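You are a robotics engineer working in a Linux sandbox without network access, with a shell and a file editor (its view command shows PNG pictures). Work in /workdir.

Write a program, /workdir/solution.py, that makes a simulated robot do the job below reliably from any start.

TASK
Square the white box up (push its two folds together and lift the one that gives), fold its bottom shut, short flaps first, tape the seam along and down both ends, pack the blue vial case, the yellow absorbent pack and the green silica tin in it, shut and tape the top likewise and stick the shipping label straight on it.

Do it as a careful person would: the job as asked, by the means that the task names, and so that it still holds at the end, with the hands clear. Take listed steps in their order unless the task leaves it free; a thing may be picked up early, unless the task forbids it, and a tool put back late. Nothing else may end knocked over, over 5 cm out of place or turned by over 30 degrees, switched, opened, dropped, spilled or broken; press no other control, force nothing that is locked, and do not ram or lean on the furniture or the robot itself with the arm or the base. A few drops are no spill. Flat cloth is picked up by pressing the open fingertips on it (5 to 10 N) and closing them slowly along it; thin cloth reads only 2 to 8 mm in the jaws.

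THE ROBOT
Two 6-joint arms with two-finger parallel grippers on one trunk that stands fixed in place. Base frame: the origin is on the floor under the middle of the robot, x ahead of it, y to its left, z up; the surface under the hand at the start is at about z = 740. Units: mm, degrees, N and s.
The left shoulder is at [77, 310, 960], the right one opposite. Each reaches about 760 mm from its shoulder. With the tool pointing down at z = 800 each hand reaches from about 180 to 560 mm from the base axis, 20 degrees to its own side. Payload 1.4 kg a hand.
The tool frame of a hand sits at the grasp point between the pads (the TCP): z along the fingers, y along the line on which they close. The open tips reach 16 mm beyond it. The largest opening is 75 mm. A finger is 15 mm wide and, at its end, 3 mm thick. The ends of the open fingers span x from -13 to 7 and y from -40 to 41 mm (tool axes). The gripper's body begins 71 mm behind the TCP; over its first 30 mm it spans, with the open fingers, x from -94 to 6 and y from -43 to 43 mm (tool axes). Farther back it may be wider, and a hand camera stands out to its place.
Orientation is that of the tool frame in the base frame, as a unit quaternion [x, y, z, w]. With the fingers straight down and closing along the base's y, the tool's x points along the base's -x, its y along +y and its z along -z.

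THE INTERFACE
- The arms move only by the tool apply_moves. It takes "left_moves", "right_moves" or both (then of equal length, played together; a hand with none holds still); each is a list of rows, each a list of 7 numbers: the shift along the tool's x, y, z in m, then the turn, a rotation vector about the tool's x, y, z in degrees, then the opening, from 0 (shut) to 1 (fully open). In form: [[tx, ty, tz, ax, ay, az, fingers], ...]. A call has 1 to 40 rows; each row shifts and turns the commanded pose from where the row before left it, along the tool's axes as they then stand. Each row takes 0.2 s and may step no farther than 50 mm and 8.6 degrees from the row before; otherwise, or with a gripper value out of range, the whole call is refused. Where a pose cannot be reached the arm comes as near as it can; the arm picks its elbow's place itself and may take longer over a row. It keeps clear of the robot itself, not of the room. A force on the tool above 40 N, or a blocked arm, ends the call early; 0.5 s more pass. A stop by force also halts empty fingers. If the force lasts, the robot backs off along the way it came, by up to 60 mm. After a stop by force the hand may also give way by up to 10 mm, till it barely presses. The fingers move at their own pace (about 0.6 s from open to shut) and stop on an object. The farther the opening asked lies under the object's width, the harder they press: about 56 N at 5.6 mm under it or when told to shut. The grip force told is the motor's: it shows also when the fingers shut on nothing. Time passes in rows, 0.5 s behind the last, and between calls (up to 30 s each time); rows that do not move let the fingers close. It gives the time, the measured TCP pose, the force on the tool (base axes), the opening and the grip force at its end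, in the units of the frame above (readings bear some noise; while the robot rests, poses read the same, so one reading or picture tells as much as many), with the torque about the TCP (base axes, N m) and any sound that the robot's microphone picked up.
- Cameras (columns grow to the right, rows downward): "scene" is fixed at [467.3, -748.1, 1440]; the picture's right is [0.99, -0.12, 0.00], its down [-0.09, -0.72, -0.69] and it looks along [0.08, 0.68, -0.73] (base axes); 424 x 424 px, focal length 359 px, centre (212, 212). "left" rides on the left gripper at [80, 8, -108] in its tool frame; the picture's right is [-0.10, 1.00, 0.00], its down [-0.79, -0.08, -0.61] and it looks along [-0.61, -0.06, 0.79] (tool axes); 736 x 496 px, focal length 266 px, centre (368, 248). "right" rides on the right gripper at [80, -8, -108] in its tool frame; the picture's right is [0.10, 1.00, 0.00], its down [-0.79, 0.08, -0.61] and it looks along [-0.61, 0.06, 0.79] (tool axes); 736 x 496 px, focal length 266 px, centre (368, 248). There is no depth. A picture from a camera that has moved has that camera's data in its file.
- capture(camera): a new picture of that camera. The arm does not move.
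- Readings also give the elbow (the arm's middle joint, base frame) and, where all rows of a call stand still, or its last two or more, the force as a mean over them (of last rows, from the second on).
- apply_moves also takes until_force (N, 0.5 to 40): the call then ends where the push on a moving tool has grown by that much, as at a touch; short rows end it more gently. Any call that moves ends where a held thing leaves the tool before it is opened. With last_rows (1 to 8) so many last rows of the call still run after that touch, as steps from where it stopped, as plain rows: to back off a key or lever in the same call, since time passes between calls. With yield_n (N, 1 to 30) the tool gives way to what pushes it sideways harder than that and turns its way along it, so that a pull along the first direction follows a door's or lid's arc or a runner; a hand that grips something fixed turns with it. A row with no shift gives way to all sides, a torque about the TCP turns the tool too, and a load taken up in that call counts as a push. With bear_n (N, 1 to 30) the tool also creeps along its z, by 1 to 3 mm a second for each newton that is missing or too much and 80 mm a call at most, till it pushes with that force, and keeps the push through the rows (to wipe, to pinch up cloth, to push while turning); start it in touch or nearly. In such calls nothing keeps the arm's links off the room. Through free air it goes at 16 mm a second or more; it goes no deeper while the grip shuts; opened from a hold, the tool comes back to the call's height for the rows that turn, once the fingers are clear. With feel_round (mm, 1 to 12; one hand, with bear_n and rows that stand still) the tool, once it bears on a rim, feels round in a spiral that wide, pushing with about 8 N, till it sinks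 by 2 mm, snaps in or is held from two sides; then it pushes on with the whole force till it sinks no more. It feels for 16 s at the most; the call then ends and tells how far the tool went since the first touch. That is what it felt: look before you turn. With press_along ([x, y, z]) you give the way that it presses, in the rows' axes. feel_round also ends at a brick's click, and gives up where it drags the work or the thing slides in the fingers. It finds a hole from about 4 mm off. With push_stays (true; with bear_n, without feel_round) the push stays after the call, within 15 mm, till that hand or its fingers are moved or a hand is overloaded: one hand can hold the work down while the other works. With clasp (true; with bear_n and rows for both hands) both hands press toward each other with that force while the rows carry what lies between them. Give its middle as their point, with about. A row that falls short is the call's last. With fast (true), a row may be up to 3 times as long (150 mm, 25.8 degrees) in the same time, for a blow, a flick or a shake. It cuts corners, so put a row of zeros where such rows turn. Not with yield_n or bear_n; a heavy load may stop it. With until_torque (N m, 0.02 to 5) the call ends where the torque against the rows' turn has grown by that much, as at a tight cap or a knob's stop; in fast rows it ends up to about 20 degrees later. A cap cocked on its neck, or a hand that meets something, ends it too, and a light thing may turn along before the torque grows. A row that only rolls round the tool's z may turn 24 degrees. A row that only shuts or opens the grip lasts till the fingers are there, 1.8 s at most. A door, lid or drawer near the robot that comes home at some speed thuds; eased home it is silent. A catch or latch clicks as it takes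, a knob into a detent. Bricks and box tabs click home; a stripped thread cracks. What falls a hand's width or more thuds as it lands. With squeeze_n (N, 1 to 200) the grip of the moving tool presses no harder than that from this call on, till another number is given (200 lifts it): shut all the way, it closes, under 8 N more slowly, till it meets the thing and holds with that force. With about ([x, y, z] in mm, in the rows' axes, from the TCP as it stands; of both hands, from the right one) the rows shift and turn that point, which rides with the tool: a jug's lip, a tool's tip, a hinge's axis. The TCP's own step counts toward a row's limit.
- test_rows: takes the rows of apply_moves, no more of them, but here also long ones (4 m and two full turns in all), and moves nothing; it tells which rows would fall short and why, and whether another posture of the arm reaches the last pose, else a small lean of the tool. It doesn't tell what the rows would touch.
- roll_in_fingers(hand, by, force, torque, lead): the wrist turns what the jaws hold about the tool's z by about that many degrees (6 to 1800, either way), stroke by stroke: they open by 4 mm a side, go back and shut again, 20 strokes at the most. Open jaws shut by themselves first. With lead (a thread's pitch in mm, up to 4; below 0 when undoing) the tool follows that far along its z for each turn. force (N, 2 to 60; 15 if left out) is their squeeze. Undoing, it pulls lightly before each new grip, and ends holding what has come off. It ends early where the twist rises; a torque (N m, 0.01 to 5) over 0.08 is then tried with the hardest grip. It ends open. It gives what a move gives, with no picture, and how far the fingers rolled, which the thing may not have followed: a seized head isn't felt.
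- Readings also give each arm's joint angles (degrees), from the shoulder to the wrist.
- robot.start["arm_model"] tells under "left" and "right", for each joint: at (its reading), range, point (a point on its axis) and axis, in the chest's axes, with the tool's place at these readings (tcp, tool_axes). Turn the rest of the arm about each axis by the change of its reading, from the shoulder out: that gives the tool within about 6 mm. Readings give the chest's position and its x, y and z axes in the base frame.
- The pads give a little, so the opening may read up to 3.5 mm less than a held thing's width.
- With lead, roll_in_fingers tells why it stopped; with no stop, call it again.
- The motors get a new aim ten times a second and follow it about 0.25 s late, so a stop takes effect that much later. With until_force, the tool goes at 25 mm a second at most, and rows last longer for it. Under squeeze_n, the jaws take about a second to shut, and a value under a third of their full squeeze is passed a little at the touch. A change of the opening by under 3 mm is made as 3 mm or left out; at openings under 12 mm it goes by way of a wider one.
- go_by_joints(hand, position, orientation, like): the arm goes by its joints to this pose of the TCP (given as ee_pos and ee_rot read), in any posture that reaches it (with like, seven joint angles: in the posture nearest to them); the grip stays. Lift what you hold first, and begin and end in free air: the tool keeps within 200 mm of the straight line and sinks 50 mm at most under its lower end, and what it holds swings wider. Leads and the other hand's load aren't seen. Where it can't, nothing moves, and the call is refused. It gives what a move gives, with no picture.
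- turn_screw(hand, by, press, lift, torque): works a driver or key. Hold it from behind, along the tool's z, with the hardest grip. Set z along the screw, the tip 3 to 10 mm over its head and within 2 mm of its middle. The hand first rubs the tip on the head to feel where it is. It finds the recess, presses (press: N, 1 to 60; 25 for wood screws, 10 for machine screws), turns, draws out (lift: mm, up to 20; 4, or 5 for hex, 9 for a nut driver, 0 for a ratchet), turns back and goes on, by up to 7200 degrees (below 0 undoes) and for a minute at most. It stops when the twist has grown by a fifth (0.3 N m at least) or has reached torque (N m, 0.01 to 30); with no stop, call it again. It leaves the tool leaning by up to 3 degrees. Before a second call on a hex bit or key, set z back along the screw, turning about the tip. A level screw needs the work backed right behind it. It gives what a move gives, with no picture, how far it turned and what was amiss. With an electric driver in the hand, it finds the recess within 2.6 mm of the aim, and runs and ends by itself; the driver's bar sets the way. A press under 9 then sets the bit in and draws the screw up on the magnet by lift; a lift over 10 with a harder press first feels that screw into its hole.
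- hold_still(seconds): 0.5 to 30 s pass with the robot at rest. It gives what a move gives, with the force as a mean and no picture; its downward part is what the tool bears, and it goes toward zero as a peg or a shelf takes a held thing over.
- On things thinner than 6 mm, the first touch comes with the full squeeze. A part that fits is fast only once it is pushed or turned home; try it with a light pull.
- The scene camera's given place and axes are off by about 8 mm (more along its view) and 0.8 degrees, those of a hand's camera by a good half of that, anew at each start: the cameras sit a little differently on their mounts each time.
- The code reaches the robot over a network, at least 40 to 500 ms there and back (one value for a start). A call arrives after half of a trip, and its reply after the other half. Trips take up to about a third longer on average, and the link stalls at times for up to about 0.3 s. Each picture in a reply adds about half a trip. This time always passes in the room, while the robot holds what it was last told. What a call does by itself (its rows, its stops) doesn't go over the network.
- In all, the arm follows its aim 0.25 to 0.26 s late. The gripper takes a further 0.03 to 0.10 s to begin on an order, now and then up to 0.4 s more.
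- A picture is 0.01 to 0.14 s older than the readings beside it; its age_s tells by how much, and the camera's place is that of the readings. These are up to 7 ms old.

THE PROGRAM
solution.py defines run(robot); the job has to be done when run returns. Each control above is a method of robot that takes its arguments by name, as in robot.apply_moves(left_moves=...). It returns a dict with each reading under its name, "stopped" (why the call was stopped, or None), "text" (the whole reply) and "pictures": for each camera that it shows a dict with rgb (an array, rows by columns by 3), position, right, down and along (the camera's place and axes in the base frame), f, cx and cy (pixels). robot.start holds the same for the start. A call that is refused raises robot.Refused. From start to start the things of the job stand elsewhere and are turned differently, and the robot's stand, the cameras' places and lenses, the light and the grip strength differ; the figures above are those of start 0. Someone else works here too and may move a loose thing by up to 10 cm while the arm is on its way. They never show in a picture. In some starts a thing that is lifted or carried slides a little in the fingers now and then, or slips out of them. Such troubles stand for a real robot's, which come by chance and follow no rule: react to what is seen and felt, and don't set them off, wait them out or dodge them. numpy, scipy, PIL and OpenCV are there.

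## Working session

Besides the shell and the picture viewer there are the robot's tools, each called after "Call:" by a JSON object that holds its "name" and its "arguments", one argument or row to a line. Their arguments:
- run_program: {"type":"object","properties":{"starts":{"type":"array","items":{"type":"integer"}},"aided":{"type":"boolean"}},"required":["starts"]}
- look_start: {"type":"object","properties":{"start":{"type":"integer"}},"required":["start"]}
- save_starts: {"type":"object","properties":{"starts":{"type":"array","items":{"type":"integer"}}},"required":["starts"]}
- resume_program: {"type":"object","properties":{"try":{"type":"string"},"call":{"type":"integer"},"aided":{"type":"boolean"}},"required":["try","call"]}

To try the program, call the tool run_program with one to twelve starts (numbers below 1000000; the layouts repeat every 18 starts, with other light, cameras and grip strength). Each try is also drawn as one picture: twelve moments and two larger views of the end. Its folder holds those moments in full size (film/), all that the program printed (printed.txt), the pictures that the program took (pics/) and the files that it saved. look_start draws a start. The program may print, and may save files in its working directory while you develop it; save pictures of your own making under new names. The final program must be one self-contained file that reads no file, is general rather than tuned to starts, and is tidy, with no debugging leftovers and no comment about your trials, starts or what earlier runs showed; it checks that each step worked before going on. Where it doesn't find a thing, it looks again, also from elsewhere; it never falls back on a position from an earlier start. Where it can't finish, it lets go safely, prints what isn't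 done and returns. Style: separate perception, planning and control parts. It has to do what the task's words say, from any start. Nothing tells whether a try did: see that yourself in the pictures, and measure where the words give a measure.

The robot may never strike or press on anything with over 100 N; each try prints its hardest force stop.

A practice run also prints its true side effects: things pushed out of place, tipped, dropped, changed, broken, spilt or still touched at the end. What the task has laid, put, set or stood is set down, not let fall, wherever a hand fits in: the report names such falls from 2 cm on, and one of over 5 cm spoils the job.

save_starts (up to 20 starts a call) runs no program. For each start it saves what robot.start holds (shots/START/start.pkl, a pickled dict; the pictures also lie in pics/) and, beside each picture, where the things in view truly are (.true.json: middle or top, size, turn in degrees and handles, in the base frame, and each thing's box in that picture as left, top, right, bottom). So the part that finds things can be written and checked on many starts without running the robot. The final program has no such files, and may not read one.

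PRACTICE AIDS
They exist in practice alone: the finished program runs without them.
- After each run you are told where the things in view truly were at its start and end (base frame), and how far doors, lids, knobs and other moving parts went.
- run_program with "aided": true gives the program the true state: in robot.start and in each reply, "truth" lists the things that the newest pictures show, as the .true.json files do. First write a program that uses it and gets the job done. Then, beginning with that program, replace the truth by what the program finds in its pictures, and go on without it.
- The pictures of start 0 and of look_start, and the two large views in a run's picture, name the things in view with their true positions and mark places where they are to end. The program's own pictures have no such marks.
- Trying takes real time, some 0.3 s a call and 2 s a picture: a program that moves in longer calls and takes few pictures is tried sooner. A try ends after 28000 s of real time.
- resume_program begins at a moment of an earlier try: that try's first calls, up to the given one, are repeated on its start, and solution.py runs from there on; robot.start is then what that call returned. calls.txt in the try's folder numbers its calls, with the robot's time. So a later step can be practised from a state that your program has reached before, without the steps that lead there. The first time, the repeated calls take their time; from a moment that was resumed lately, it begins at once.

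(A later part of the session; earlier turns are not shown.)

Call:
{"name": "run_program", "arguments": {
  "starts": [8,10,11,12,13,14,15,16],
  "aided": true
}}

```text
start 8: the program ran to its end; ended at 1899 s after 854 calls; force stops 0; side effects: none; picture: runs/096_start8/film.png
truly, at the start (base frame, mm): blue vial case middle [363.0, 235.0, 759.0], turned -110.0 degrees; white box inside top [422.0, 5.0, 818.0], turned -112.0 degrees; yellow absorbent pack middle [465.0, 427.0, 755.0], turned -24.0 degrees; green silica tin middle [313.0, -289.0, 758.0], turned -86.0 degrees; shipping label middle [485.0, 254.0, 815.0], turned -72.0 degrees; white box back bottom flap middle [325.0, -117.0, 751.0], turned to 0.0 degrees (shut 90.0, open 0.0); white box right bottom flap middle [316.0, -152.0, 744.0], turned to -0.0 degrees (shut 90.0, open 0.0); white box front bottom flap middle [381.0, 22.0, 742.0], turned to 0.0 degrees (shut 90.0, open 0.0); label feeder middle [510.0, 263.0, 777.0], turned -72.0 degrees; white box left bottom flap middle [398.0, 53.0, 748.0], turned to 0.0 degrees (shut 90.0, open 0.0); white box back wall middle [408.0, -150.0, 751.0], turned to 178.0 degrees (shut 90.0, open 0.0); white box right wall middle [395.0, -183.0, 744.0], turned to 2.0 degrees (shut 90.0, open 0.0); white box left wall middle [477.0, 21.0, 748.0], turned to 2.0 degrees (shut 90.0, open 0.0); white box back top flap middle [490.0, -183.0, 751.0], turned to 0.0 degrees (shut 90.0, open 0.0); white box right top flap middle [474.0, -215.0, 744.0], turned to -0.0 degrees (shut 90.0, open 0.0); white box front top flap middle [546.0, -44.0, 742.0], turned to 0.0 degrees (shut 90.0, open 0.0)
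truly, at the end (base frame, mm): white box middle [552.0, -137.0, 792.0], turned -52.0 degrees; shipping label middle [468.0, -204.0, 845.0], turned -140.0 degrees; white box back top flap middle [462.0, -210.0, 843.0], turned to 90.3 degrees (shut 90.0, open 0.0); white box left top flap middle [447.0, -127.0, 839.0], turned to 90.0 degrees (shut 90.0, open 0.0); white box back wall middle [432.0, -234.0, 792.0], turned to 90.8 degrees (shut 90.0, open 0.0); white box left wall middle [423.0, -98.0, 792.0], turned to 89.2 degrees (shut 90.0, open 0.0); white box front top flap middle [522.0, -161.0, 843.0], turned to 90.3 degrees (shut 90.0, open 0.0); white box right top flap middle [537.0, -244.0, 839.0], turned to 90.0 degrees (shut 90.0, open 0.0); label feeder middle [510.0, 263.0, 777.0], turned -72.0 degrees; white box back bottom flap middle [462.0, -210.0, 742.0], turned to 90.0 degrees (shut 90.0, open 0.0); white box right wall middle [561.0, -273.0, 792.0], turned to 89.2 degrees (shut 90.0, open 0.0); red tape gun middle [558.0, -412.0, 769.0], turned -6.0 degrees
truly, parts that move: white box back bottom flap turns from 90 (shut) to 0 (open) degrees: 0 at the start, -1.5 to 90.5 on the way, 90 at the end; white box right bottom flap turns from 90 (shut) to 0 (open) degrees: -0 at the start, -0.6 to 135.5 on the way, 89.7 at the end; white box front bottom flap turns from 90 (shut) to 0 (open) degrees: 0 at the start, -1.5 to 90.5 on the way, 89.9 at the end; white box left bottom flap turns from 90 (shut) to 0 (open) degrees: 0 at the start, -0.3 to 150.7 on the way, 89.7 at the end; white box back wall turns from 90 (shut) to 0 (open) degrees: 178 at the start, 67.5 to 178 on the way, 90.8 at the end; white box right wall turns from 90 (shut) to 0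 (open) degrees: 2 at the start, 2 to 112.5 on the way, 89.2 at the end; white box left wall turns from 90 (shut) to 0 (open) degrees: 2 at the start, 2 to 112.5 on the way, 89.2 at the end; white box back top flap turns from 90 (shut) to 0 (open) degrees: 0 at the start, -2.8 to 90.5 on the way, 90.3 at the end
[326] A try failed, as a move was stopped: stopped in row 5 (left hand): the held thing left the tool; the commanded pose is now the measured one.
[339]  FAIL packing (386,150,125) marg1@ready0=12
[524] A try failed, as no room can be made to work on the box.
[611] A try failed, as no room can be made to work on the box.
[698] A try failed, as no room can be made to work on the box.
[854] END cpu 384

start 10: the program ran to its end; ended at 1900 s after 752 calls; force stops 0; side effects: none; picture: runs/096_start10/film.png
truly, at the start (base frame, mm): blue vial case middle [511.0, 359.0, 759.0], turned 153.0 degrees; white box inside top [504.0, 69.0, 818.0], turned -111.0 degrees; yellow absorbent pack middle [439.0, 251.0, 755.0], turned 165.0 degrees; green silica tin middle [420.0, -279.0, 758.0], turned -77.0 degrees; shipping label middle [726.0, 295.0, 815.0], turned -93.0 degrees; white box right bottom flap middle [401.0, -90.0, 744.0], turned to -0.0 degrees (shut 90.0, open 0.0); white box back bottom flap middle [410.0, -56.0, 751.0], turned to 0.0 degrees (shut 90.0, open 0.0); white box right wall middle [481.0, -120.0, 744.0], turned to 2.0 degrees (shut 90.0, open 0.0); white box back wall middle [493.0, -87.0, 751.0], turned to 178.0 degrees (shut 90.0, open 0.0); white box front bottom flap middle [462.0, 84.0, 742.0], turned to 0.0 degrees (shut 90.0, open 0.0); white box right top flap middle [560.0, -150.0, 744.0], turned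 to -0.0 degrees (shut 90.0, open 0.0); white box back top flap middle [576.0, -119.0, 751.0], turned to 0.0 degrees (shut 90.0, open 0.0); white box left bottom flap middle [478.0, 116.0, 748.0], turned to 0.0 degrees (shut 90.0, open 0.0); white box left wall middle [558.0, 86.0, 748.0], turned to 2.0 degrees (shut 90.0, open 0.0); white box front top flap middle [629.0, 22.0, 742.0], turned to 0.0 degrees (shut 90.0, open 0.0); white box left top flap middle [638.0, 56.0, 748.0], turned to 0.0 degrees (shut 90.0, open 0.0)
truly, at the end (base frame, mm): white box middle [552.0, -133.0, 792.0], turned -48.0 degrees; shipping label middle [472.0, -207.0, 845.0], turned -139.0 degrees; white box back top flap middle [468.0, -212.0, 843.0], turned to 90.3 degrees (shut 90.0, open 0.0); white box left top flap middle [446.0, -131.0, 839.0], turned to 90.0 degrees (shut 90.0, open 0.0); white box back wall middle [439.0, -237.0, 792.0], turned to 90.4 degrees (shut 90.0, open 0.0); white box left wall middle [421.0, -103.0, 792.0], turned to 89.6 degrees (shut 90.0, open 0.0); white box front top flap middle [524.0, -159.0, 843.0], turned to 90.3 degrees (shut 90.0, open 0.0); white box right top flap middle [545.0, -240.0, 839.0], turned to 90.0 degrees (shut 90.0, open 0.0); white box back bottom flap middle [468.0, -212.0, 742.0], turned to 90.0 degrees (shut 90.0, open 0.0); white box right wall middle [571.0, -268.0, 792.0], turned to 89.6 degrees (shut 90.0, open 0.0); red tape gun middle [641.0, -373.0, 769.0], turned -7.0 degrees
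truly, parts that move: white box right bottom flap turns from 90 (shut) to 0 (open) degrees: -0 at the start, -0 to 131.5 on the way, 89.7 at the end; white box back bottom flap turns from 90 (shut) to 0 (open) degrees: 0 at the start, -1.4 to 90.5 on the way, 90 at the end; white box right wall turns from 90 (shut) to 0 (open) degrees: 2 at the start, 2 to 115.7 on the way, 89.6 at the end; white box back wall turns from 90 (shut) to 0 (open) degrees: 178 at the start, 64.3 to 178 on the way, 90.4 at the end; white box front bottom flap turns from 90 (shut) to 0 (open) degrees: 0 at the start, 0 to 90.5 on the way, 90 at the end; white box right top flap turns from 90 (shut) to 0 (open) degrees: -0 at the start, -0.4 to 136.5 on the way, 90 at the end; white box back top flap turns from 90 (shut) to 0 (open) degrees: 0 at the start, 0 to 90.7 on the way, 90.3 at the end; white box left bottom flap turns from 90 (shut) to 0 (open) degrees: 0 at the start, 0 to 150.8 on the way, 89.7 at the end
[71] A try failed, as the fold does not give.
[265] A try failed, as the tape has not taken hold on the end wall.
[618] A try failed, as the tape gun has slid in the fingers.
[643] A try failed, as the tape gun has slid in the fingers.
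[752] END cpu 439

start 11: the program ran to its end; ended at 1675 s after 637 calls; force stops 0; side effects: none; picture: runs/096_start11/film.png
truly, at the start (base frame, mm): white box middle [522.0, 157.0, 742.0], turned -80.0 degrees; blue vial case middle [495.0, 439.0, 759.0], turned -166.0 degrees; white box inside top [478.0, 149.0, 818.0], turned -80.0 degrees; yellow absorbent pack middle [380.0, 366.0, 755.0], turned -58.0 degrees; green silica tin middle [520.0, -168.0, 758.0], turned -86.0 degrees; shipping label middle [627.0, 423.0, 815.0], turned -80.0 degrees; white box back bottom flap middle [462.0, -6.0, 751.0], turned to 0.0 degrees (shut 90.0, open 0.0); white box right bottom flap middle [472.0, -40.0, 744.0], turned to -0.0 degrees (shut 90.0, open 0.0); white box front bottom flap middle [435.0, 141.0, 742.0], turned to 0.0 degrees (shut 90.0, open 0.0); white box left bottom flap middle [432.0, 176.0, 748.0], turned to 0.0 degrees (shut 90.0, open 0.0); white box back wall middle [549.0, 10.0, 751.0], turned to 178.0 degrees (shut 90.0, open 0.0); white box right wall middle [556.0, -25.0, 744.0], turned to 2.0 degrees (shut 90.0, open 0.0); white box left wall middle [516.0, 192.0, 748.0], turned to 2.0 degrees (shut 90.0, open 0.0); white box back top flap middle [637.0, 26.0, 751.0], turned to 0.0 degrees (shut 90.0, open 0.0); label feeder middle [652.0, 427.0, 777.0], turned -80.0 degrees; white box front top flap middle [610.0, 173.0, 742.0], turned to 0.0 degrees (shut 90.0, open 0.0)
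truly, at the end (base frame, mm): white box middle [540.0, -10.0, 792.0], turned -63.0 degrees; shipping label middle [448.0, -62.0, 845.0], turned -151.0 degrees; white box back top flap middle [438.0, -64.0, 843.0], turned to 90.3 degrees (shut 90.0, open 0.0); white box back wall middle [404.0, -82.0, 792.0], turned to 90.4 degrees (shut 90.0, open 0.0); white box right top flap middle [506.0, -111.0, 839.0], turned to 90.0 degrees (shut 90.0, open 0.0); white box left top flap middle [439.0, 20.0, 839.0], turned to 90.0 degrees (shut 90.0, open 0.0); white box left wall middle [421.0, 53.0, 792.0], turned to 89.6 degrees (shut 90.0, open 0.0); white box right wall middle [524.0, -145.0, 792.0], turned to 89.6 degrees (shut 90.0, open 0.0); white box front top flap middle [507.0, -28.0, 843.0], turned to 90.2 degrees (shut 90.0, open 0.0); white box back bottom flap middle [438.0, -64.0, 742.0], turned to 90.0 degrees (shut 90.0, open 0.0); red tape gun middle [561.0, -300.0, 769.0], turned 21.0 degrees
truly, parts that move: white box back bottom flap turns from 90 (shut) to 0 (open) degrees: 0 at the start, -1.5 to 90.5 on the way, 90 at the end; white box right bottom flap turns from 90 (shut) to 0 (open) degrees: -0 at the start, -0 to 134 on the way, 89.7 at the end; white box front bottom flap turns from 90 (shut) to 0 (open) degrees: 0 at the start, -1.5 to 90.6 on the way, 90 at the end; white box left bottom flap turns from 90 (shut) to 0 (open) degrees: 0 at the start, -0.5 to 151.5 on the way, 89.7 at the end; white box back wall turns from 90 (shut) to 0 (open) degrees: 178 at the start, 64.3 to 178 on the way, 90.4 at the end; white box right wall turns from 90 (shut) to 0 (open) degrees: 2 at the start, 2 to 115.8 on the way, 89.6 at the end; white box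 left wall turns from 90 (shut) to 0 (open) degrees: 2 at the start, 2 to 115.7 on the way, 89.6 at the end; white box back top flap turns from 90 (shut) to 0 (open) degrees: 0 at the start, 0 to 90.8 on the way, 90.3 at the end
[197]  FAIL taking_gun (468,-475,83) marg1@ready0=39 xtures/0@take2=7
[565]  FAIL returning_gun (480,-40,120) marg1@ready0=9
[565] A try failed, as there is no room to work on the box.
[575]  FAIL returning_gun (480,-40,120) marg1@ready0=9
[575] A try failed, as there is no room to work on the box.
[637] END cpu 327

start 12: the program ran to its end; ended at 1815 s after 821 calls; force stops 0; side effects: none; picture: runs/096_start12/film.png
truly, at the start (base frame, mm): white box middle [445.0, -75.0, 742.0], turned -90.0 degrees; blue vial case middle [428.0, 196.0, 759.0], turned 84.0 degrees; white box inside top [400.0, -75.0, 818.0], turned -90.0 degrees; yellow absorbent pack middle [333.0, 262.0, 755.0], turned -173.0 degrees; green silica tin middle [350.0, -415.0, 758.0], turned -90.0 degrees; shipping label middle [565.0, 190.0, 815.0], turned -90.0 degrees; white box front bottom flap middle [356.0, -75.0, 742.0], turned to 0.0 degrees (shut 90.0, open 0.0); white box back bottom flap middle [356.0, -225.0, 751.0], turned to 0.0 degrees (shut 90.0, open 0.0); white box left bottom flap middle [360.0, -40.0, 748.0], turned to 0.0 degrees (shut 90.0, open 0.0); white box right bottom flap middle [360.0, -260.0, 744.0], turned to -0.0 degrees (shut 90.0, open 0.0); white box back wall middle [445.0, -225.0, 751.0], turned to 178.0 degrees (shut 90.0, open 0.0); white box left wall middle [445.0, -40.0, 748.0], turned to 2.0 degrees (shut 90.0, open 0.0); white box right wall middle [445.0, -260.0, 744.0], turned to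 2.0 degrees (shut 90.0, open 0.0); white box front top flap middle [534.0, -75.0, 742.0], turned to 0.0 degrees (shut 90.0, open 0.0); white box back top flap middle [534.0, -225.0, 751.0], turned to 0.0 degrees (shut 90.0, open 0.0); white box left top flap middle [530.0, -40.0, 748.0], turned to 0.0 degrees (shut 90.0, open 0.0)
truly, at the end (base frame, mm): white box middle [571.0, -136.0, 793.0], turned -54.0 degrees; shipping label middle [565.0, 190.0, 815.0], turned -90.0 degrees; white box right wall middle [575.0, -272.0, 792.0], turned to 89.8 degrees (shut 90.0, open 0.0); white box left wall middle [443.0, -92.0, 792.0], turned to 89.8 degrees (shut 90.0, open 0.0); white box right top flap middle [553.0, -242.0, 839.0], turned to 89.9 degrees (shut 90.0, open 0.0); white box right bottom flap middle [553.0, -241.0, 746.0], turned to 89.7 degrees (shut 90.0, open 0.0); red tape gun middle [520.0, -459.0, 769.0], turned 64.0 degrees; white box back top flap middle [478.0, -205.0, 843.0], turned to 90.2 degrees (shut 90.0, open 0.0); white box front top flap middle [540.0, -159.0, 843.0], turned to 90.2 degrees (shut 90.0, open 0.0); white box back wall middle [447.0, -228.0, 792.0], turned to 90.2 degrees (shut 90.0, open 0.0); white box back bottom flap middle [478.0, -205.0, 742.0], turned to 90.0 degrees (shut 90.0, open 0.0); white box front bottom flap middle [540.0, -159.0, 742.0], turned to 90.0 degrees (shut 90.0, open 0.0); box leaflet middle [846.0, -151.0, 873.0], turned -91.0 degrees; label feeder middle [591.0, 190.0, 777.0], turned -90.0 degrees
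truly, parts that move: white box front bottom flap turns from 90 (shut) to 0 (open) degrees: 0 at the start, -1.5 to 90.4 on the way, 90 at the end; white box back bottom flap turns from 90 (shut) to 0 (open) degrees: 0 at the start, -1.5 to 90.4 on the way, 90 at the end; white box left bottom flap turns from 90 (shut) to 0 (open) degrees: 0 at the start, -1.5 to 152.8 on the way, 89.7 at the end; white box right bottom flap turns from 90 (shut) to 0 (open) degrees: -0 at the start, -1.3 to 132.5 on the way, 89.7 at the end; white box back wall turns from 90 (shut) to 0 (open) degrees: 178 at the start, 69.2 to 178 on the way, 90.2 at the end; white box left wall turns from 90 (shut) to 0 (open) degrees: 2 at the start, 2 to 110.8 on the way, 89.8 at the end; white box right wall turns from 90 (shut) to 0 (open) degrees: 2 at the start, 2 to 110.8 on the way, 89.8 at the end; white box front top flap turns from 90 (shut) to 0 (open) degrees: 0 at the start, -2.1 to 90.5 on the way, 90.2 at the end
[536] A try failed, as the tape gun has slid in the fingers.
[583] A try failed, as the tape gun has slid in the fingers.
[644] A try failed, as an arm fell short of its aim.
[734] A try failed, as no room can be made to work on the box.
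[821] A try failed, as no room can be made to work on the box.
[821] ERR Trouble('5 tries in a row failed') ['persist:2457']

start 13: the program ran to its end; ended at 1755 s after 681 calls; force stops 0; side effects: none; picture: runs/096_start13/film.png
truly, at the start (base frame, mm): white box middle [446.0, 158.0, 742.0], turned -92.0 degrees; blue vial case middle [506.0, 449.0, 759.0], turned 71.0 degrees; white box inside top [402.0, 160.0, 818.0], turned -92.0 degrees; yellow absorbent pack middle [381.0, 355.0, 755.0], turned 88.0 degrees; green silica tin middle [397.0, -228.0, 758.0], turned -85.0 degrees; shipping label middle [638.0, 315.0, 815.0], turned -94.0 degrees; white box back bottom flap middle [351.0, 12.0, 751.0], turned to 0.0 degrees (shut 90.0, open 0.0); white box back wall middle [440.0, 8.0, 751.0], turned to 178.0 degrees (shut 90.0, open 0.0); white box front bottom flap middle [358.0, 162.0, 742.0], turned to 0.0 degrees (shut 90.0, open 0.0); white box left bottom flap middle [363.0, 197.0, 748.0], turned to 0.0 degrees (shut 90.0, open 0.0); white box back top flap middle [529.0, 5.0, 751.0], turned to 0.0 degrees (shut 90.0, open 0.0); white box left wall middle [448.0, 193.0, 748.0], turned to 2.0 degrees (shut 90.0, open 0.0); white box front top flap middle [535.0, 154.0, 742.0], turned to 0.0 degrees (shut 90.0, open 0.0); white box left top flap middle [533.0, 190.0, 748.0], turned to 0.0 degrees (shut 90.0, open 0.0); red tape gun middle [578.0, -275.0, 769.0], turned 27.0 degrees
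truly, at the end (base frame, mm): white box middle [546.0, -11.0, 792.0], turned -61.0 degrees; shipping label middle [452.0, -66.0, 845.0], turned -151.0 degrees; white box back top flap middle [446.0, -70.0, 843.0], turned to 90.3 degrees (shut 90.0, open 0.0); white box back wall middle [412.0, -88.0, 792.0], turned to 91.1 degrees (shut 90.0, open 0.0); white box right top flap middle [514.0, -114.0, 839.0], turned to 89.9 degrees (shut 90.0, open 0.0); white box left top flap middle [444.0, 15.0, 839.0], turned to 89.9 degrees (shut 90.0, open 0.0); white box left wall middle [425.0, 48.0, 792.0], turned to 88.9 degrees (shut 90.0, open 0.0); white box right wall middle [533.0, -148.0, 792.0], turned to 88.9 degrees (shut 90.0, open 0.0); white box front top flap middle [512.0, -30.0, 843.0], turned to 90.2 degrees (shut 90.0, open 0.0); white box back bottom flap middle [446.0, -70.0, 742.0], turned to 90.0 degrees (shut 90.0, open 0.0); red tape gun middle [575.0, -275.0, 769.0], turned 27.0 degrees; label feeder middle [663.0, 313.0, 777.0], turned -94.0 degrees
truly, parts that move: white box back bottom flap turns from 90 (shut) to 0 (open) degrees: 0 at the start, -1.5 to 90.4 on the way, 90 at the end; white box back wall turns from 90 (shut) to 0 (open) degrees: 178 at the start, 65.8 to 178 on the way, 91.1 at the end; white box front bottom flap turns from 90 (shut) to 0 (open) degrees: 0 at the start, -1.5 to 90.4 on the way, 90 at the end; white box left bottom flap turns from 90 (shut) to 0 (open) degrees: 0 at the start, -1.4 to 150.7 on the way, 89.7 at the end; white box back top flap turns from 90 (shut) to 0 (open) degrees: 0 at the start, 0 to 90.5 on the way, 90.3 at the end; white box left wall turns from 90 (shut) to 0 (open) degrees: 2 at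 the start, 2 to 114.2 on the way, 88.9 at the end; white box front top flap turns from 90 (shut) to 0 (open) degrees: 0 at the start, -2.7 to 90.4 on the way, 90.2 at the end; white box left top flap turns from 90 (shut) to 0 (open) degrees: 0 at the start, -3.2 to 152.2 on the way, 89.9 at the end
[210] A try failed, as the tape gun has slid in the fingers.
[235] A try failed, as the tape gun has slid in the fingers.
[538] A try failed, as the tape gun has slid in the fingers.
[681] END cpu 387

start 14: the program ran to its end; ended at 1350 s after 587 calls; force stops 0; side effects: none; picture: runs/096_start14/film.png
truly, at the start (base frame, mm): white box middle [455.0, -44.0, 742.0], turned -83.0 degrees; blue vial case middle [514.0, 340.0, 759.0], turned 24.0 degrees; white box inside top [410.0, -49.0, 818.0], turned -83.0 degrees; yellow absorbent pack middle [352.0, 200.0, 755.0], turned -90.0 degrees; green silica tin middle [313.0, -320.0, 758.0], turned -84.0 degrees; shipping label middle [446.0, 176.0, 815.0], turned -99.0 degrees; white box front bottom flap middle [366.0, -55.0, 742.0], turned to 0.0 degrees (shut 90.0, open 0.0); white box back bottom flap middle [384.0, -203.0, 751.0], turned to 0.0 degrees (shut 90.0, open 0.0); white box left bottom flap middle [366.0, -19.0, 748.0], turned to 0.0 degrees (shut 90.0, open 0.0); white box back wall middle [472.0, -193.0, 751.0], turned to 178.0 degrees (shut 90.0, open 0.0); white box left wall middle [451.0, -9.0, 748.0], turned to 2.0 degrees (shut 90.0, open 0.0); label feeder middle [472.0, 172.0, 777.0], turned -99.0 degrees; white box front top flap middle [543.0, -34.0, 742.0], turned to 0.0 degrees (shut 90.0, open 0.0); white box left top flap middle [535.0, 0.0, 748.0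], turned to 0.0 degrees (shut 90.0, open 0.0); white box back top flap middle [560.0, -183.0, 751.0], turned to 0.0 degrees (shut 90.0, open 0.0)
truly, at the end (base frame, mm): white box middle [540.0, -139.0, 792.0], turned -47.0 degrees; shipping label middle [460.0, -211.0, 845.0], turned -138.0 degrees; white box back top flap middle [455.0, -218.0, 843.0], turned to 90.3 degrees (shut 90.0, open 0.0); white box left top flap middle [434.0, -138.0, 839.0], turned to 90.0 degrees (shut 90.0, open 0.0); white box back wall middle [427.0, -244.0, 792.0], turned to 90.4 degrees (shut 90.0, open 0.0); white box left wall middle [407.0, -110.0, 792.0], turned to 89.6 degrees (shut 90.0, open 0.0); white box front top flap middle [512.0, -165.0, 843.0], turned to 90.2 degrees (shut 90.0, open 0.0); label feeder middle [472.0, 172.0, 777.0], turned -99.0 degrees; white box right top flap middle [533.0, -246.0, 839.0], turned to 90.0 degrees (shut 90.0, open 0.0); white box back bottom flap middle [455.0, -218.0, 742.0], turned to 90.0 degrees (shut 90.0, open 0.0); white box right wall middle [559.0, -274.0, 792.0], turned to 89.6 degrees (shut 90.0, open 0.0); red tape gun middle [563.0, -465.0, 769.0], turned -6.0 degrees
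truly, parts that move: white box front bottom flap turns from 90 (shut) to 0 (open) degrees: 0 at the start, -1.5 to 90.5 on the way, 90 at the end; white box back bottom flap turns from 90 (shut) to 0 (open) degrees: 0 at the start, -1.5 to 90.5 on the way, 90 at the end; white box left bottom flap turns from 90 (shut) to 0 (open) degrees: 0 at the start, -0.1 to 150.6 on the way, 89.7 at the end; white box back wall turns from 90 (shut) to 0 (open) degrees: 178 at the start, 67.3 to 178 on the way, 90.4 at the end; white box left wall turns from 90 (shut) to 0 (open) degrees: 2 at the start, 2 to 112.7 on the way, 89.6 at the end; white box front top flap turns from 90 (shut) to 0 (open) degrees: 0 at the start, -4.5 to 90.5 on the way, 90.2 at the end; white box left top flap turns from 90 (shut) to 0 (open) degrees: 0 at the start, -1.4 to 147.6 on the way, 90 at the end; white box back top flap turns from 90 (shut) to 0 (open) degrees: 0 at the start, 0 to 90.5 on the way, 90.3 at the end
[335]  FAIL packing (394,-20,125) feeder/0@take2=10
[587] END cpu 285

start 15: the program ran to its end; ended at 1512 s after 569 calls; force stops 0; side effects: none; picture: runs/096_start15/film.png
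truly, at the start (base frame, mm): white box middle [445.0, 125.0, 742.0], turned -90.0 degrees; blue vial case middle [632.0, 219.0, 759.0], turned 148.0 degrees; white box inside top [400.0, 125.0, 818.0], turned -90.0 degrees; yellow absorbent pack middle [339.0, 291.0, 755.0], turned -93.0 degrees; green silica tin middle [350.0, -215.0, 758.0], turned -90.0 degrees; shipping label middle [565.0, 390.0, 815.0], turned -90.0 degrees; white box back bottom flap middle [356.0, -25.0, 751.0], turned to 0.0 degrees (shut 90.0, open 0.0); white box right bottom flap middle [360.0, -60.0, 744.0], turned to -0.0 degrees (shut 90.0, open 0.0); white box left bottom flap middle [360.0, 160.0, 748.0], turned to 0.0 degrees (shut 90.0, open 0.0); white box back wall middle [445.0, -25.0, 751.0], turned to 178.0 degrees (shut 90.0, open 0.0); white box front bottom flap middle [356.0, 125.0, 742.0], turned to 0.0 degrees (shut 90.0, open 0.0); white box right wall middle [445.0, -60.0, 744.0], turned to 2.0 degrees (shut 90.0, open 0.0); white box left wall middle [445.0, 160.0, 748.0], turned to 2.0 degrees (shut 90.0, open 0.0); white box back top flap middle [534.0, -25.0, 751.0], turned to 0.0 degrees (shut 90.0, open 0.0); white box left top flap middle [530.0, 160.0, 748.0], turned to 0.0 degrees (shut 90.0, open 0.0); white box front top flap middle [534.0, 125.0, 742.0], turned to 0.0 degrees (shut 90.0, open 0.0)
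truly, at the end (base frame, mm): white box middle [539.0, -48.0, 792.0], turned -33.0 degrees; shipping label middle [490.0, -139.0, 845.0], turned -123.0 degrees; white box back top flap middle [477.0, -145.0, 843.0], turned to 90.3 degrees (shut 90.0, open 0.0); white box left top flap middle [435.0, -73.0, 839.0], turned to 90.0 degrees (shut 90.0, open 0.0); white box back wall middle [456.0, -177.0, 792.0], turned to 90.3 degrees (shut 90.0, open 0.0); white box left wall middle [403.0, -52.0, 792.0], turned to 89.7 degrees (shut 90.0, open 0.0); white box front top flap middle [518.0, -80.0, 843.0], turned to 90.2 degrees (shut 90.0, open 0.0); white box right top flap middle [559.0, -153.0, 839.0], turned to 90.0 degrees (shut 90.0, open 0.0); red tape gun middle [484.0, -300.0, 769.0], turned 10.0 degrees; white box right wall middle [591.0, -173.0, 792.0], turned to 89.7 degrees (shut 90.0, open 0.0); label feeder middle [591.0, 390.0, 777.0], turned -90.0 degrees
truly, parts that move: white box back bottom flap turns from 90 (shut) to 0 (open) degrees: 0 at the start, -1.5 to 90.5 on the way, 90 at the end; white box right bottom flap turns from 90 (shut) to 0 (open) degrees: -0 at the start, -0 to 133.1 on the way, 89.7 at the end; white box left bottom flap turns from 90 (shut) to 0 (open) degrees: 0 at the start, 0 to 151 on the way, 89.7 at the end; white box back wall turns from 90 (shut) to 0 (open) degrees: 178 at the start, 65.2 to 178 on the way, 90.3 at the end; white box front bottom flap turns from 90 (shut) to 0 (open) degrees: 0 at the start, -1.5 to 90.5 on the way, 90 at the end; white box right wall turns from 90 (shut) to 0 (open) degrees: 2 at the start, 2 to 114.8 on the way, 89.7 at the end; white box left wall turns from 90 (shut) to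 0 (open) degrees: 2 at the start, 2 to 114.8 on the way, 89.7 at the end; white box back top flap turns from 90 (shut) to 0 (open) degrees: 0 at the start, 0 to 90.8 on the way, 90.3 at the end
[569] END cpu 258

start 16: the program ran to its end; ended at 991 s after 445 calls; force stops 0; side effects: none; picture: runs/096_start16/film.png
truly, at the start (base frame, mm): blue vial case middle [437.0, 341.0, 759.0], turned -73.0 degrees; white box inside top [447.0, -62.0, 818.0], turned -107.0 degrees; yellow absorbent pack middle [385.0, 146.0, 755.0], turned 150.0 degrees; green silica tin middle [390.0, -367.0, 758.0], turned -58.0 degrees; shipping label middle [706.0, 212.0, 815.0], turned -106.0 degrees; white box back bottom flap middle [360.0, -193.0, 751.0], turned to 0.0 degrees (shut 90.0, open 0.0); white box front bottom flap middle [404.0, -49.0, 742.0], turned to 0.0 degrees (shut 90.0, open 0.0); white box right bottom flap middle [354.0, -227.0, 744.0], turned to -0.0 degrees (shut 90.0, open 0.0); white box left bottom flap middle [419.0, -17.0, 748.0], turned to 0.0 degrees (shut 90.0, open 0.0); white box back wall middle [445.0, -219.0, 751.0], turned to 178.0 degrees (shut 90.0, open 0.0); white box right wall middle [435.0, -252.0, 744.0], turned to 2.0 degrees (shut 90.0, open 0.0); white box left wall middle [500.0, -42.0, 748.0], turned to 2.0 degrees (shut 90.0, open 0.0); white box back top flap middle [530.0, -245.0, 751.0], turned to 0.0 degrees (shut 90.0, open 0.0); white box right top flap middle [516.0, -277.0, 744.0], turned to -0.0 degrees (shut 90.0, open 0.0); white box front top flap middle [574.0, -102.0, 742.0], turned to 0.0 degrees (shut 90.0, open 0.0); white box left top flap middle [581.0, -67.0, 748.0], turned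 to 0.0 degrees (shut 90.0, open 0.0)
truly, at the end (base frame, mm): white box middle [379.0, -276.0, 866.0], turned -48.0 degrees; green silica tin middle [373.0, -490.0, 758.0], turned -59.0 degrees; shipping label middle [706.0, 212.0, 815.0], turned -106.0 degrees; white box left wall middle [362.0, -144.0, 866.0], turned to 87.4 degrees (shut 90.0, open 0.0); white box right wall middle [513.0, -310.0, 866.0], turned to 87.4 degrees (shut 90.0, open 0.0); white box right bottom flap middle [488.0, -280.0, 914.0], turned to 88.7 degrees (shut 90.0, open 0.0); white box left bottom flap middle [387.0, -174.0, 914.0], turned to 88.6 degrees (shut 90.0, open 0.0); white box left top flap middle [362.0, -145.0, 782.0], turned to 0.4 degrees (shut 90.0, open 0.0); white box right top flap middle [513.0, -310.0, 782.0], turned to 0.2 degrees (shut 90.0, open 0.0); red tape gun middle [499.0, -460.0, 769.0], turned 63.0 degrees; white box back wall middle [496.0, -178.0, 866.0], turned to 92.6 degrees (shut 90.0, open 0.0); white box back bottom flap middle [475.0, -197.0, 943.0], turned to 47.8 degrees (shut 90.0, open 0.0); white box front bottom flap middle [399.0, -258.0, 944.0], turned to 45.8 degrees (shut 90.0, open 0.0); white box back top flap middle [496.0, -178.0, 778.0], turned to 0.9 degrees (shut 90.0, open 0.0); white box front top flap middle [379.0, -276.0, 778.0], turned to 0.8 degrees (shut 90.0, open 0.0); box leaflet middle [846.0, -118.0, 873.0], turned -102.0 degrees
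truly, parts that move: white box back bottom flap turns from 90 (shut) to 0 (open) degrees: 0 at the start, -1.4 to 90.5 on the way, 47.8 at the end; white box front bottom flap turns from 90 (shut) to 0 (open) degrees: 0 at the start, -1.5 to 90.5 on the way, 45.8 at the end; white box right bottom flap turns from 90 (shut) to 0 (open) degrees: -0 at the start, -0.7 to 134.1 on the way, 88.7 at the end; white box left bottom flap turns from 90 (shut) to 0 (open) degrees: 0 at the start, 0 to 150 on the way, 88.6 at the end; white box back wall turns from 90 (shut) to 0 (open) degrees: 178 at the start, 66.7 to 178 on the way, 92.6 at the end; white box right wall turns from 90 (shut) to 0 (open) degrees: 2 at the start, 2 to 113.3 on the way, 87.4 at the end; white box left wall turns from 90 (shut) to 0 (open) degrees: 2 at the start, 2 to 113.3 on the way, 87.4 at the end; white box back top flap turns from 90 (shut) to 0 (open) degrees: 0 at the start, 0 to 5.9 on the way, 0.9 at the end
[215] A try failed, as the tape is not to be seen in the gun.
[242] A try failed, as the tape is not to be seen in the gun.
[269] A try failed, as the tape is not to be seen in the gun.
[358] A try failed, as no room can be made to work on the box.
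[445] A try failed, as no room can be made to work on the box.
[445] ERR Trouble('5 tries in a row failed') ['persist:2457']
```

```bash
cd /workdir && grep -h "slide_in\|fit_across" runs/096_start{8,10,11,12,13,14,15,16}/log.txt | awk '{printf "%s %s %s; ", $1, substr($2,1,5), substr($3,1,4)}'; echo; awk '/\[43[0-9]\]/{f=1} f' runs/096_start8/log.txt | head -32 | cut -c1-150; echo; awk '/\[269\]/{f=1} f' runs/096_start16/log.txt | head -24 | cut -c1-150
```

```text
[192] slide 5.72; [194] fit_a -3; [770] slide 7.58; [772] fit_a -3; [260] slide 5.28; [262] fit_a 0; [345] slide 1.84; [347] fit_a -3; [618] slide None; [643] slide None; [668] slide 2.47; [670] fit_a 2; [232] slide 2.28; [234] fit_a 0; [522] slide 2.86; [524] fit_a 5; [214] slide 5.83; [216] fit_a -3; [536] slide None; [583] slide None; [630] slide 4.46; [632] fit_a 8; [210] slide None; [235] slide None; [260] slide 1.84; [262] fit_a -3; [538] slide None; [585] slide 0.97; [587] fit_a -5; [229] slide 0.34; [231] fit_a 0; [502] slide 5.70; [504] fit_a 3; [227] slide 5.12; [229] fit_a 1; [484] slide 2.93; [486] fit_a -1; [213] slide 2.25; [215] fit_a None; [240] slide 1.44; [242] fit_a None; [267] slide 3.72; [269] fit_a None; 
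  [432] box (439,1,93) tip0 lean0 [13,0,0,0] T (438,-10,93) z792 tip0 wall89 rb90 lb90 lt16 1s
 folding_short  w0.2 0s  
  [440] box (439,1,93) tip0 lean0 [13,17,0,0] T (440,-9,93) z792 tip0 wall89 rb90 lb90 rt17 lt16 2s
  [447] box (439,1,93) tip0 lean0 [82,84,0,0] T (440,-9,93) z792 tip0 wall89 rb90 lb90 rt88 lt85 2s
== 10 call 447 t=1045
   shut and tape the top
 taping ->(495,-186,133) w3.6 5s  xtures/0@finish24=4
 shifting  w1.9 1s  
  [451] box (441,3,93) tip0 lean0 [90,90,0,0] T (440,-9,93) z792 tip0 wall89 bb90 rb90 lb90 fb90 rt88 lt85 1s
  [458] box (497,-179,128) tip0 lean0 [90,90,0,0] T (495,-188,128) z792 tip0 wall89 bb90 rb90 fb90 rt88 lt85 1s
 taping ->(493,-187,133) w3.6 4s  xtures/0@finish24=4
 shifting  w1.1 1s  
  [462] box (498,-178,128) tip0 lean0 [90,90,0,0] T (495,-188,128) z792 tip0 wall89 bb90 fb90 rt88 lt85 1s
  [469] box (509,-185,123) tip0 lean0 [90,90,0,0] T (494,-190,127) z792 tip0 wall89 bb90 fb90 rt88 lt85 1s
 taping ->(493,-187,133) w3.6 5s  xtures/0@finish24=4
 shifting  w0.9 1s  
  [473] box (498,-180,128) tip0 lean0 [90,90,0,0] T (494,-190,127) z792 tip0 wall89 bb90 fb90 rt88 lt85 1s
  [480] box (505,-182,124) tip0 lean0 [90,90,0,0] T (494,-190,127) z792 tip0 wall89 bb90 fb90 rt88 lt85 1s
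 taping ->(493,-187,133) w3.6 5s  xtures/0@finish24=4
 shifting  w0.8 1s  
  [484] box (498,-180,127) tip0 lean0 [90,90,0,0] T (494,-190,127) z792 tip0 wall89 bb90 fb90 rt88 lt85 1s
  [491] box (501,-180,127) tip0 lean0 [90,90,0,0] T (494,-188,128) z792 tip0 wall89 bb90 fb90 rt88 lt85 1s
 taping ->(493,-187,133) w3.6 4s  xtures/0@finish24=4
 shifting  w1.2 1s  
  [495] box (498,-179,128) tip0 lean0 [90,90,0,0] T (494,-188,128) z792 tip0 wall89 bb90 fb90 rt88 lt85 1s
  [502] box (495,-186,134) tip0 lean0 [90,90,0,0] T (494,-188,127) z792 tip0 wall89 bb90 fb90 rt88 lt85 1s
 taping ->(493,-187,133) w3.6 4s  xtures/0@finish24=4
 shifting  w0.1 1s  
  [506] box (498,-180,127) tip0 lean0 [90,90,0,0] T (494,-188,127) z792 tip0 wall89 bb90 rb90 fb90 rt88 lt85 1s
  [513] box (500,-182,127) tip0 lean0 [90,90,0,0] T (496,-191,128) z792 tip0 wall89 bb90 rb90 fb90 rt88 lt85 1s
 taping ->(493,-187,133) w3.6 4s  xtures/0@finish24=4
 shifting  w0.5 1s  

  [269] box (451,-220,128) tip0 lean2 [90,90,69,40] T (446,-224,127) z866 tip180 wall89 bb48 fb48 lb88 rb88 3s
  [269] fit_across None
A try failed, as the tape is not to be seen in the gun.
== r269 call 269 t=596
  [281] box (443,-199,126) tip0 lean2 [90,90,42,1] T (434,-204,124) z866 tip180 wall89 bb48 fb46 lb88 rb88 2s
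 taping ->(458,-220,130) w2.9 5s  
 shifting  w0.8 0s  
  [285] box (441,-200,126) tip0 lean2 [90,90,41,2] T (434,-204,124) z866 tip180 wall89 bb48 fb46 lb88 rb88 2s
  [292] box (446,-223,128) tip0 lean3 [90,90,90,1] T (440,-226,126) z866 tip180 wall87 bb48 fb47 lb89 rb89 5s
 taping ->(459,-220,129) w1.8 4s  
 shifting  w0.0 0s  
  [296] box (447,-223,128) tip0 lean4 [90,90,89,2] T (440,-226,126) z866 tip180 wall87 bb48 fb47 lb89 rb89 5s
  [303] box (451,-221,132) tip0 lean4 [90,90,90,1] T (444,-224,131) z866 tip180 wall87 bb48 fb47 lb89 rb89 5s
 taping ->(459,-220,129) w1.9 3s  
 shifting  w0.5 0s  
  [307] box (450,-220,132) tip0 lean3 [90,90,91,1] T (444,-224,131) z866 tip180 wall87 bb48 fb47 lb89 rb89 5s
  [314] box (447,-223,132) tip0 lean4 [90,90,90,2] T (440,-226,131) z866 tip180 wall87 bb48 fb47 lb89 rb89 5s
 taping ->(459,-220,129) w1.9 3s  
 shifting  w0.0 0s  
  [318] box (446,-222,132) tip0 lean3 [90,90,90,0] T (440,-226,131) z866 tip180 wall87 bb48 fb47 rb89 5s
  [325] box (446,-222,132) tip0 lean4 [90,90,90,5] T (440,-226,131) z866 tip180 wall87 bb48 fb48 lb89 rb89 5s
 taping ->(458,-220,129) w1.5 6s  
 shifting  w0.0 0s  
  [329] box (447,-221,132) tip0 lean4 [90,90,89,6] T (440,-226,131) z866 tip180 wall87 bb48 fb48 rb89 5s
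```

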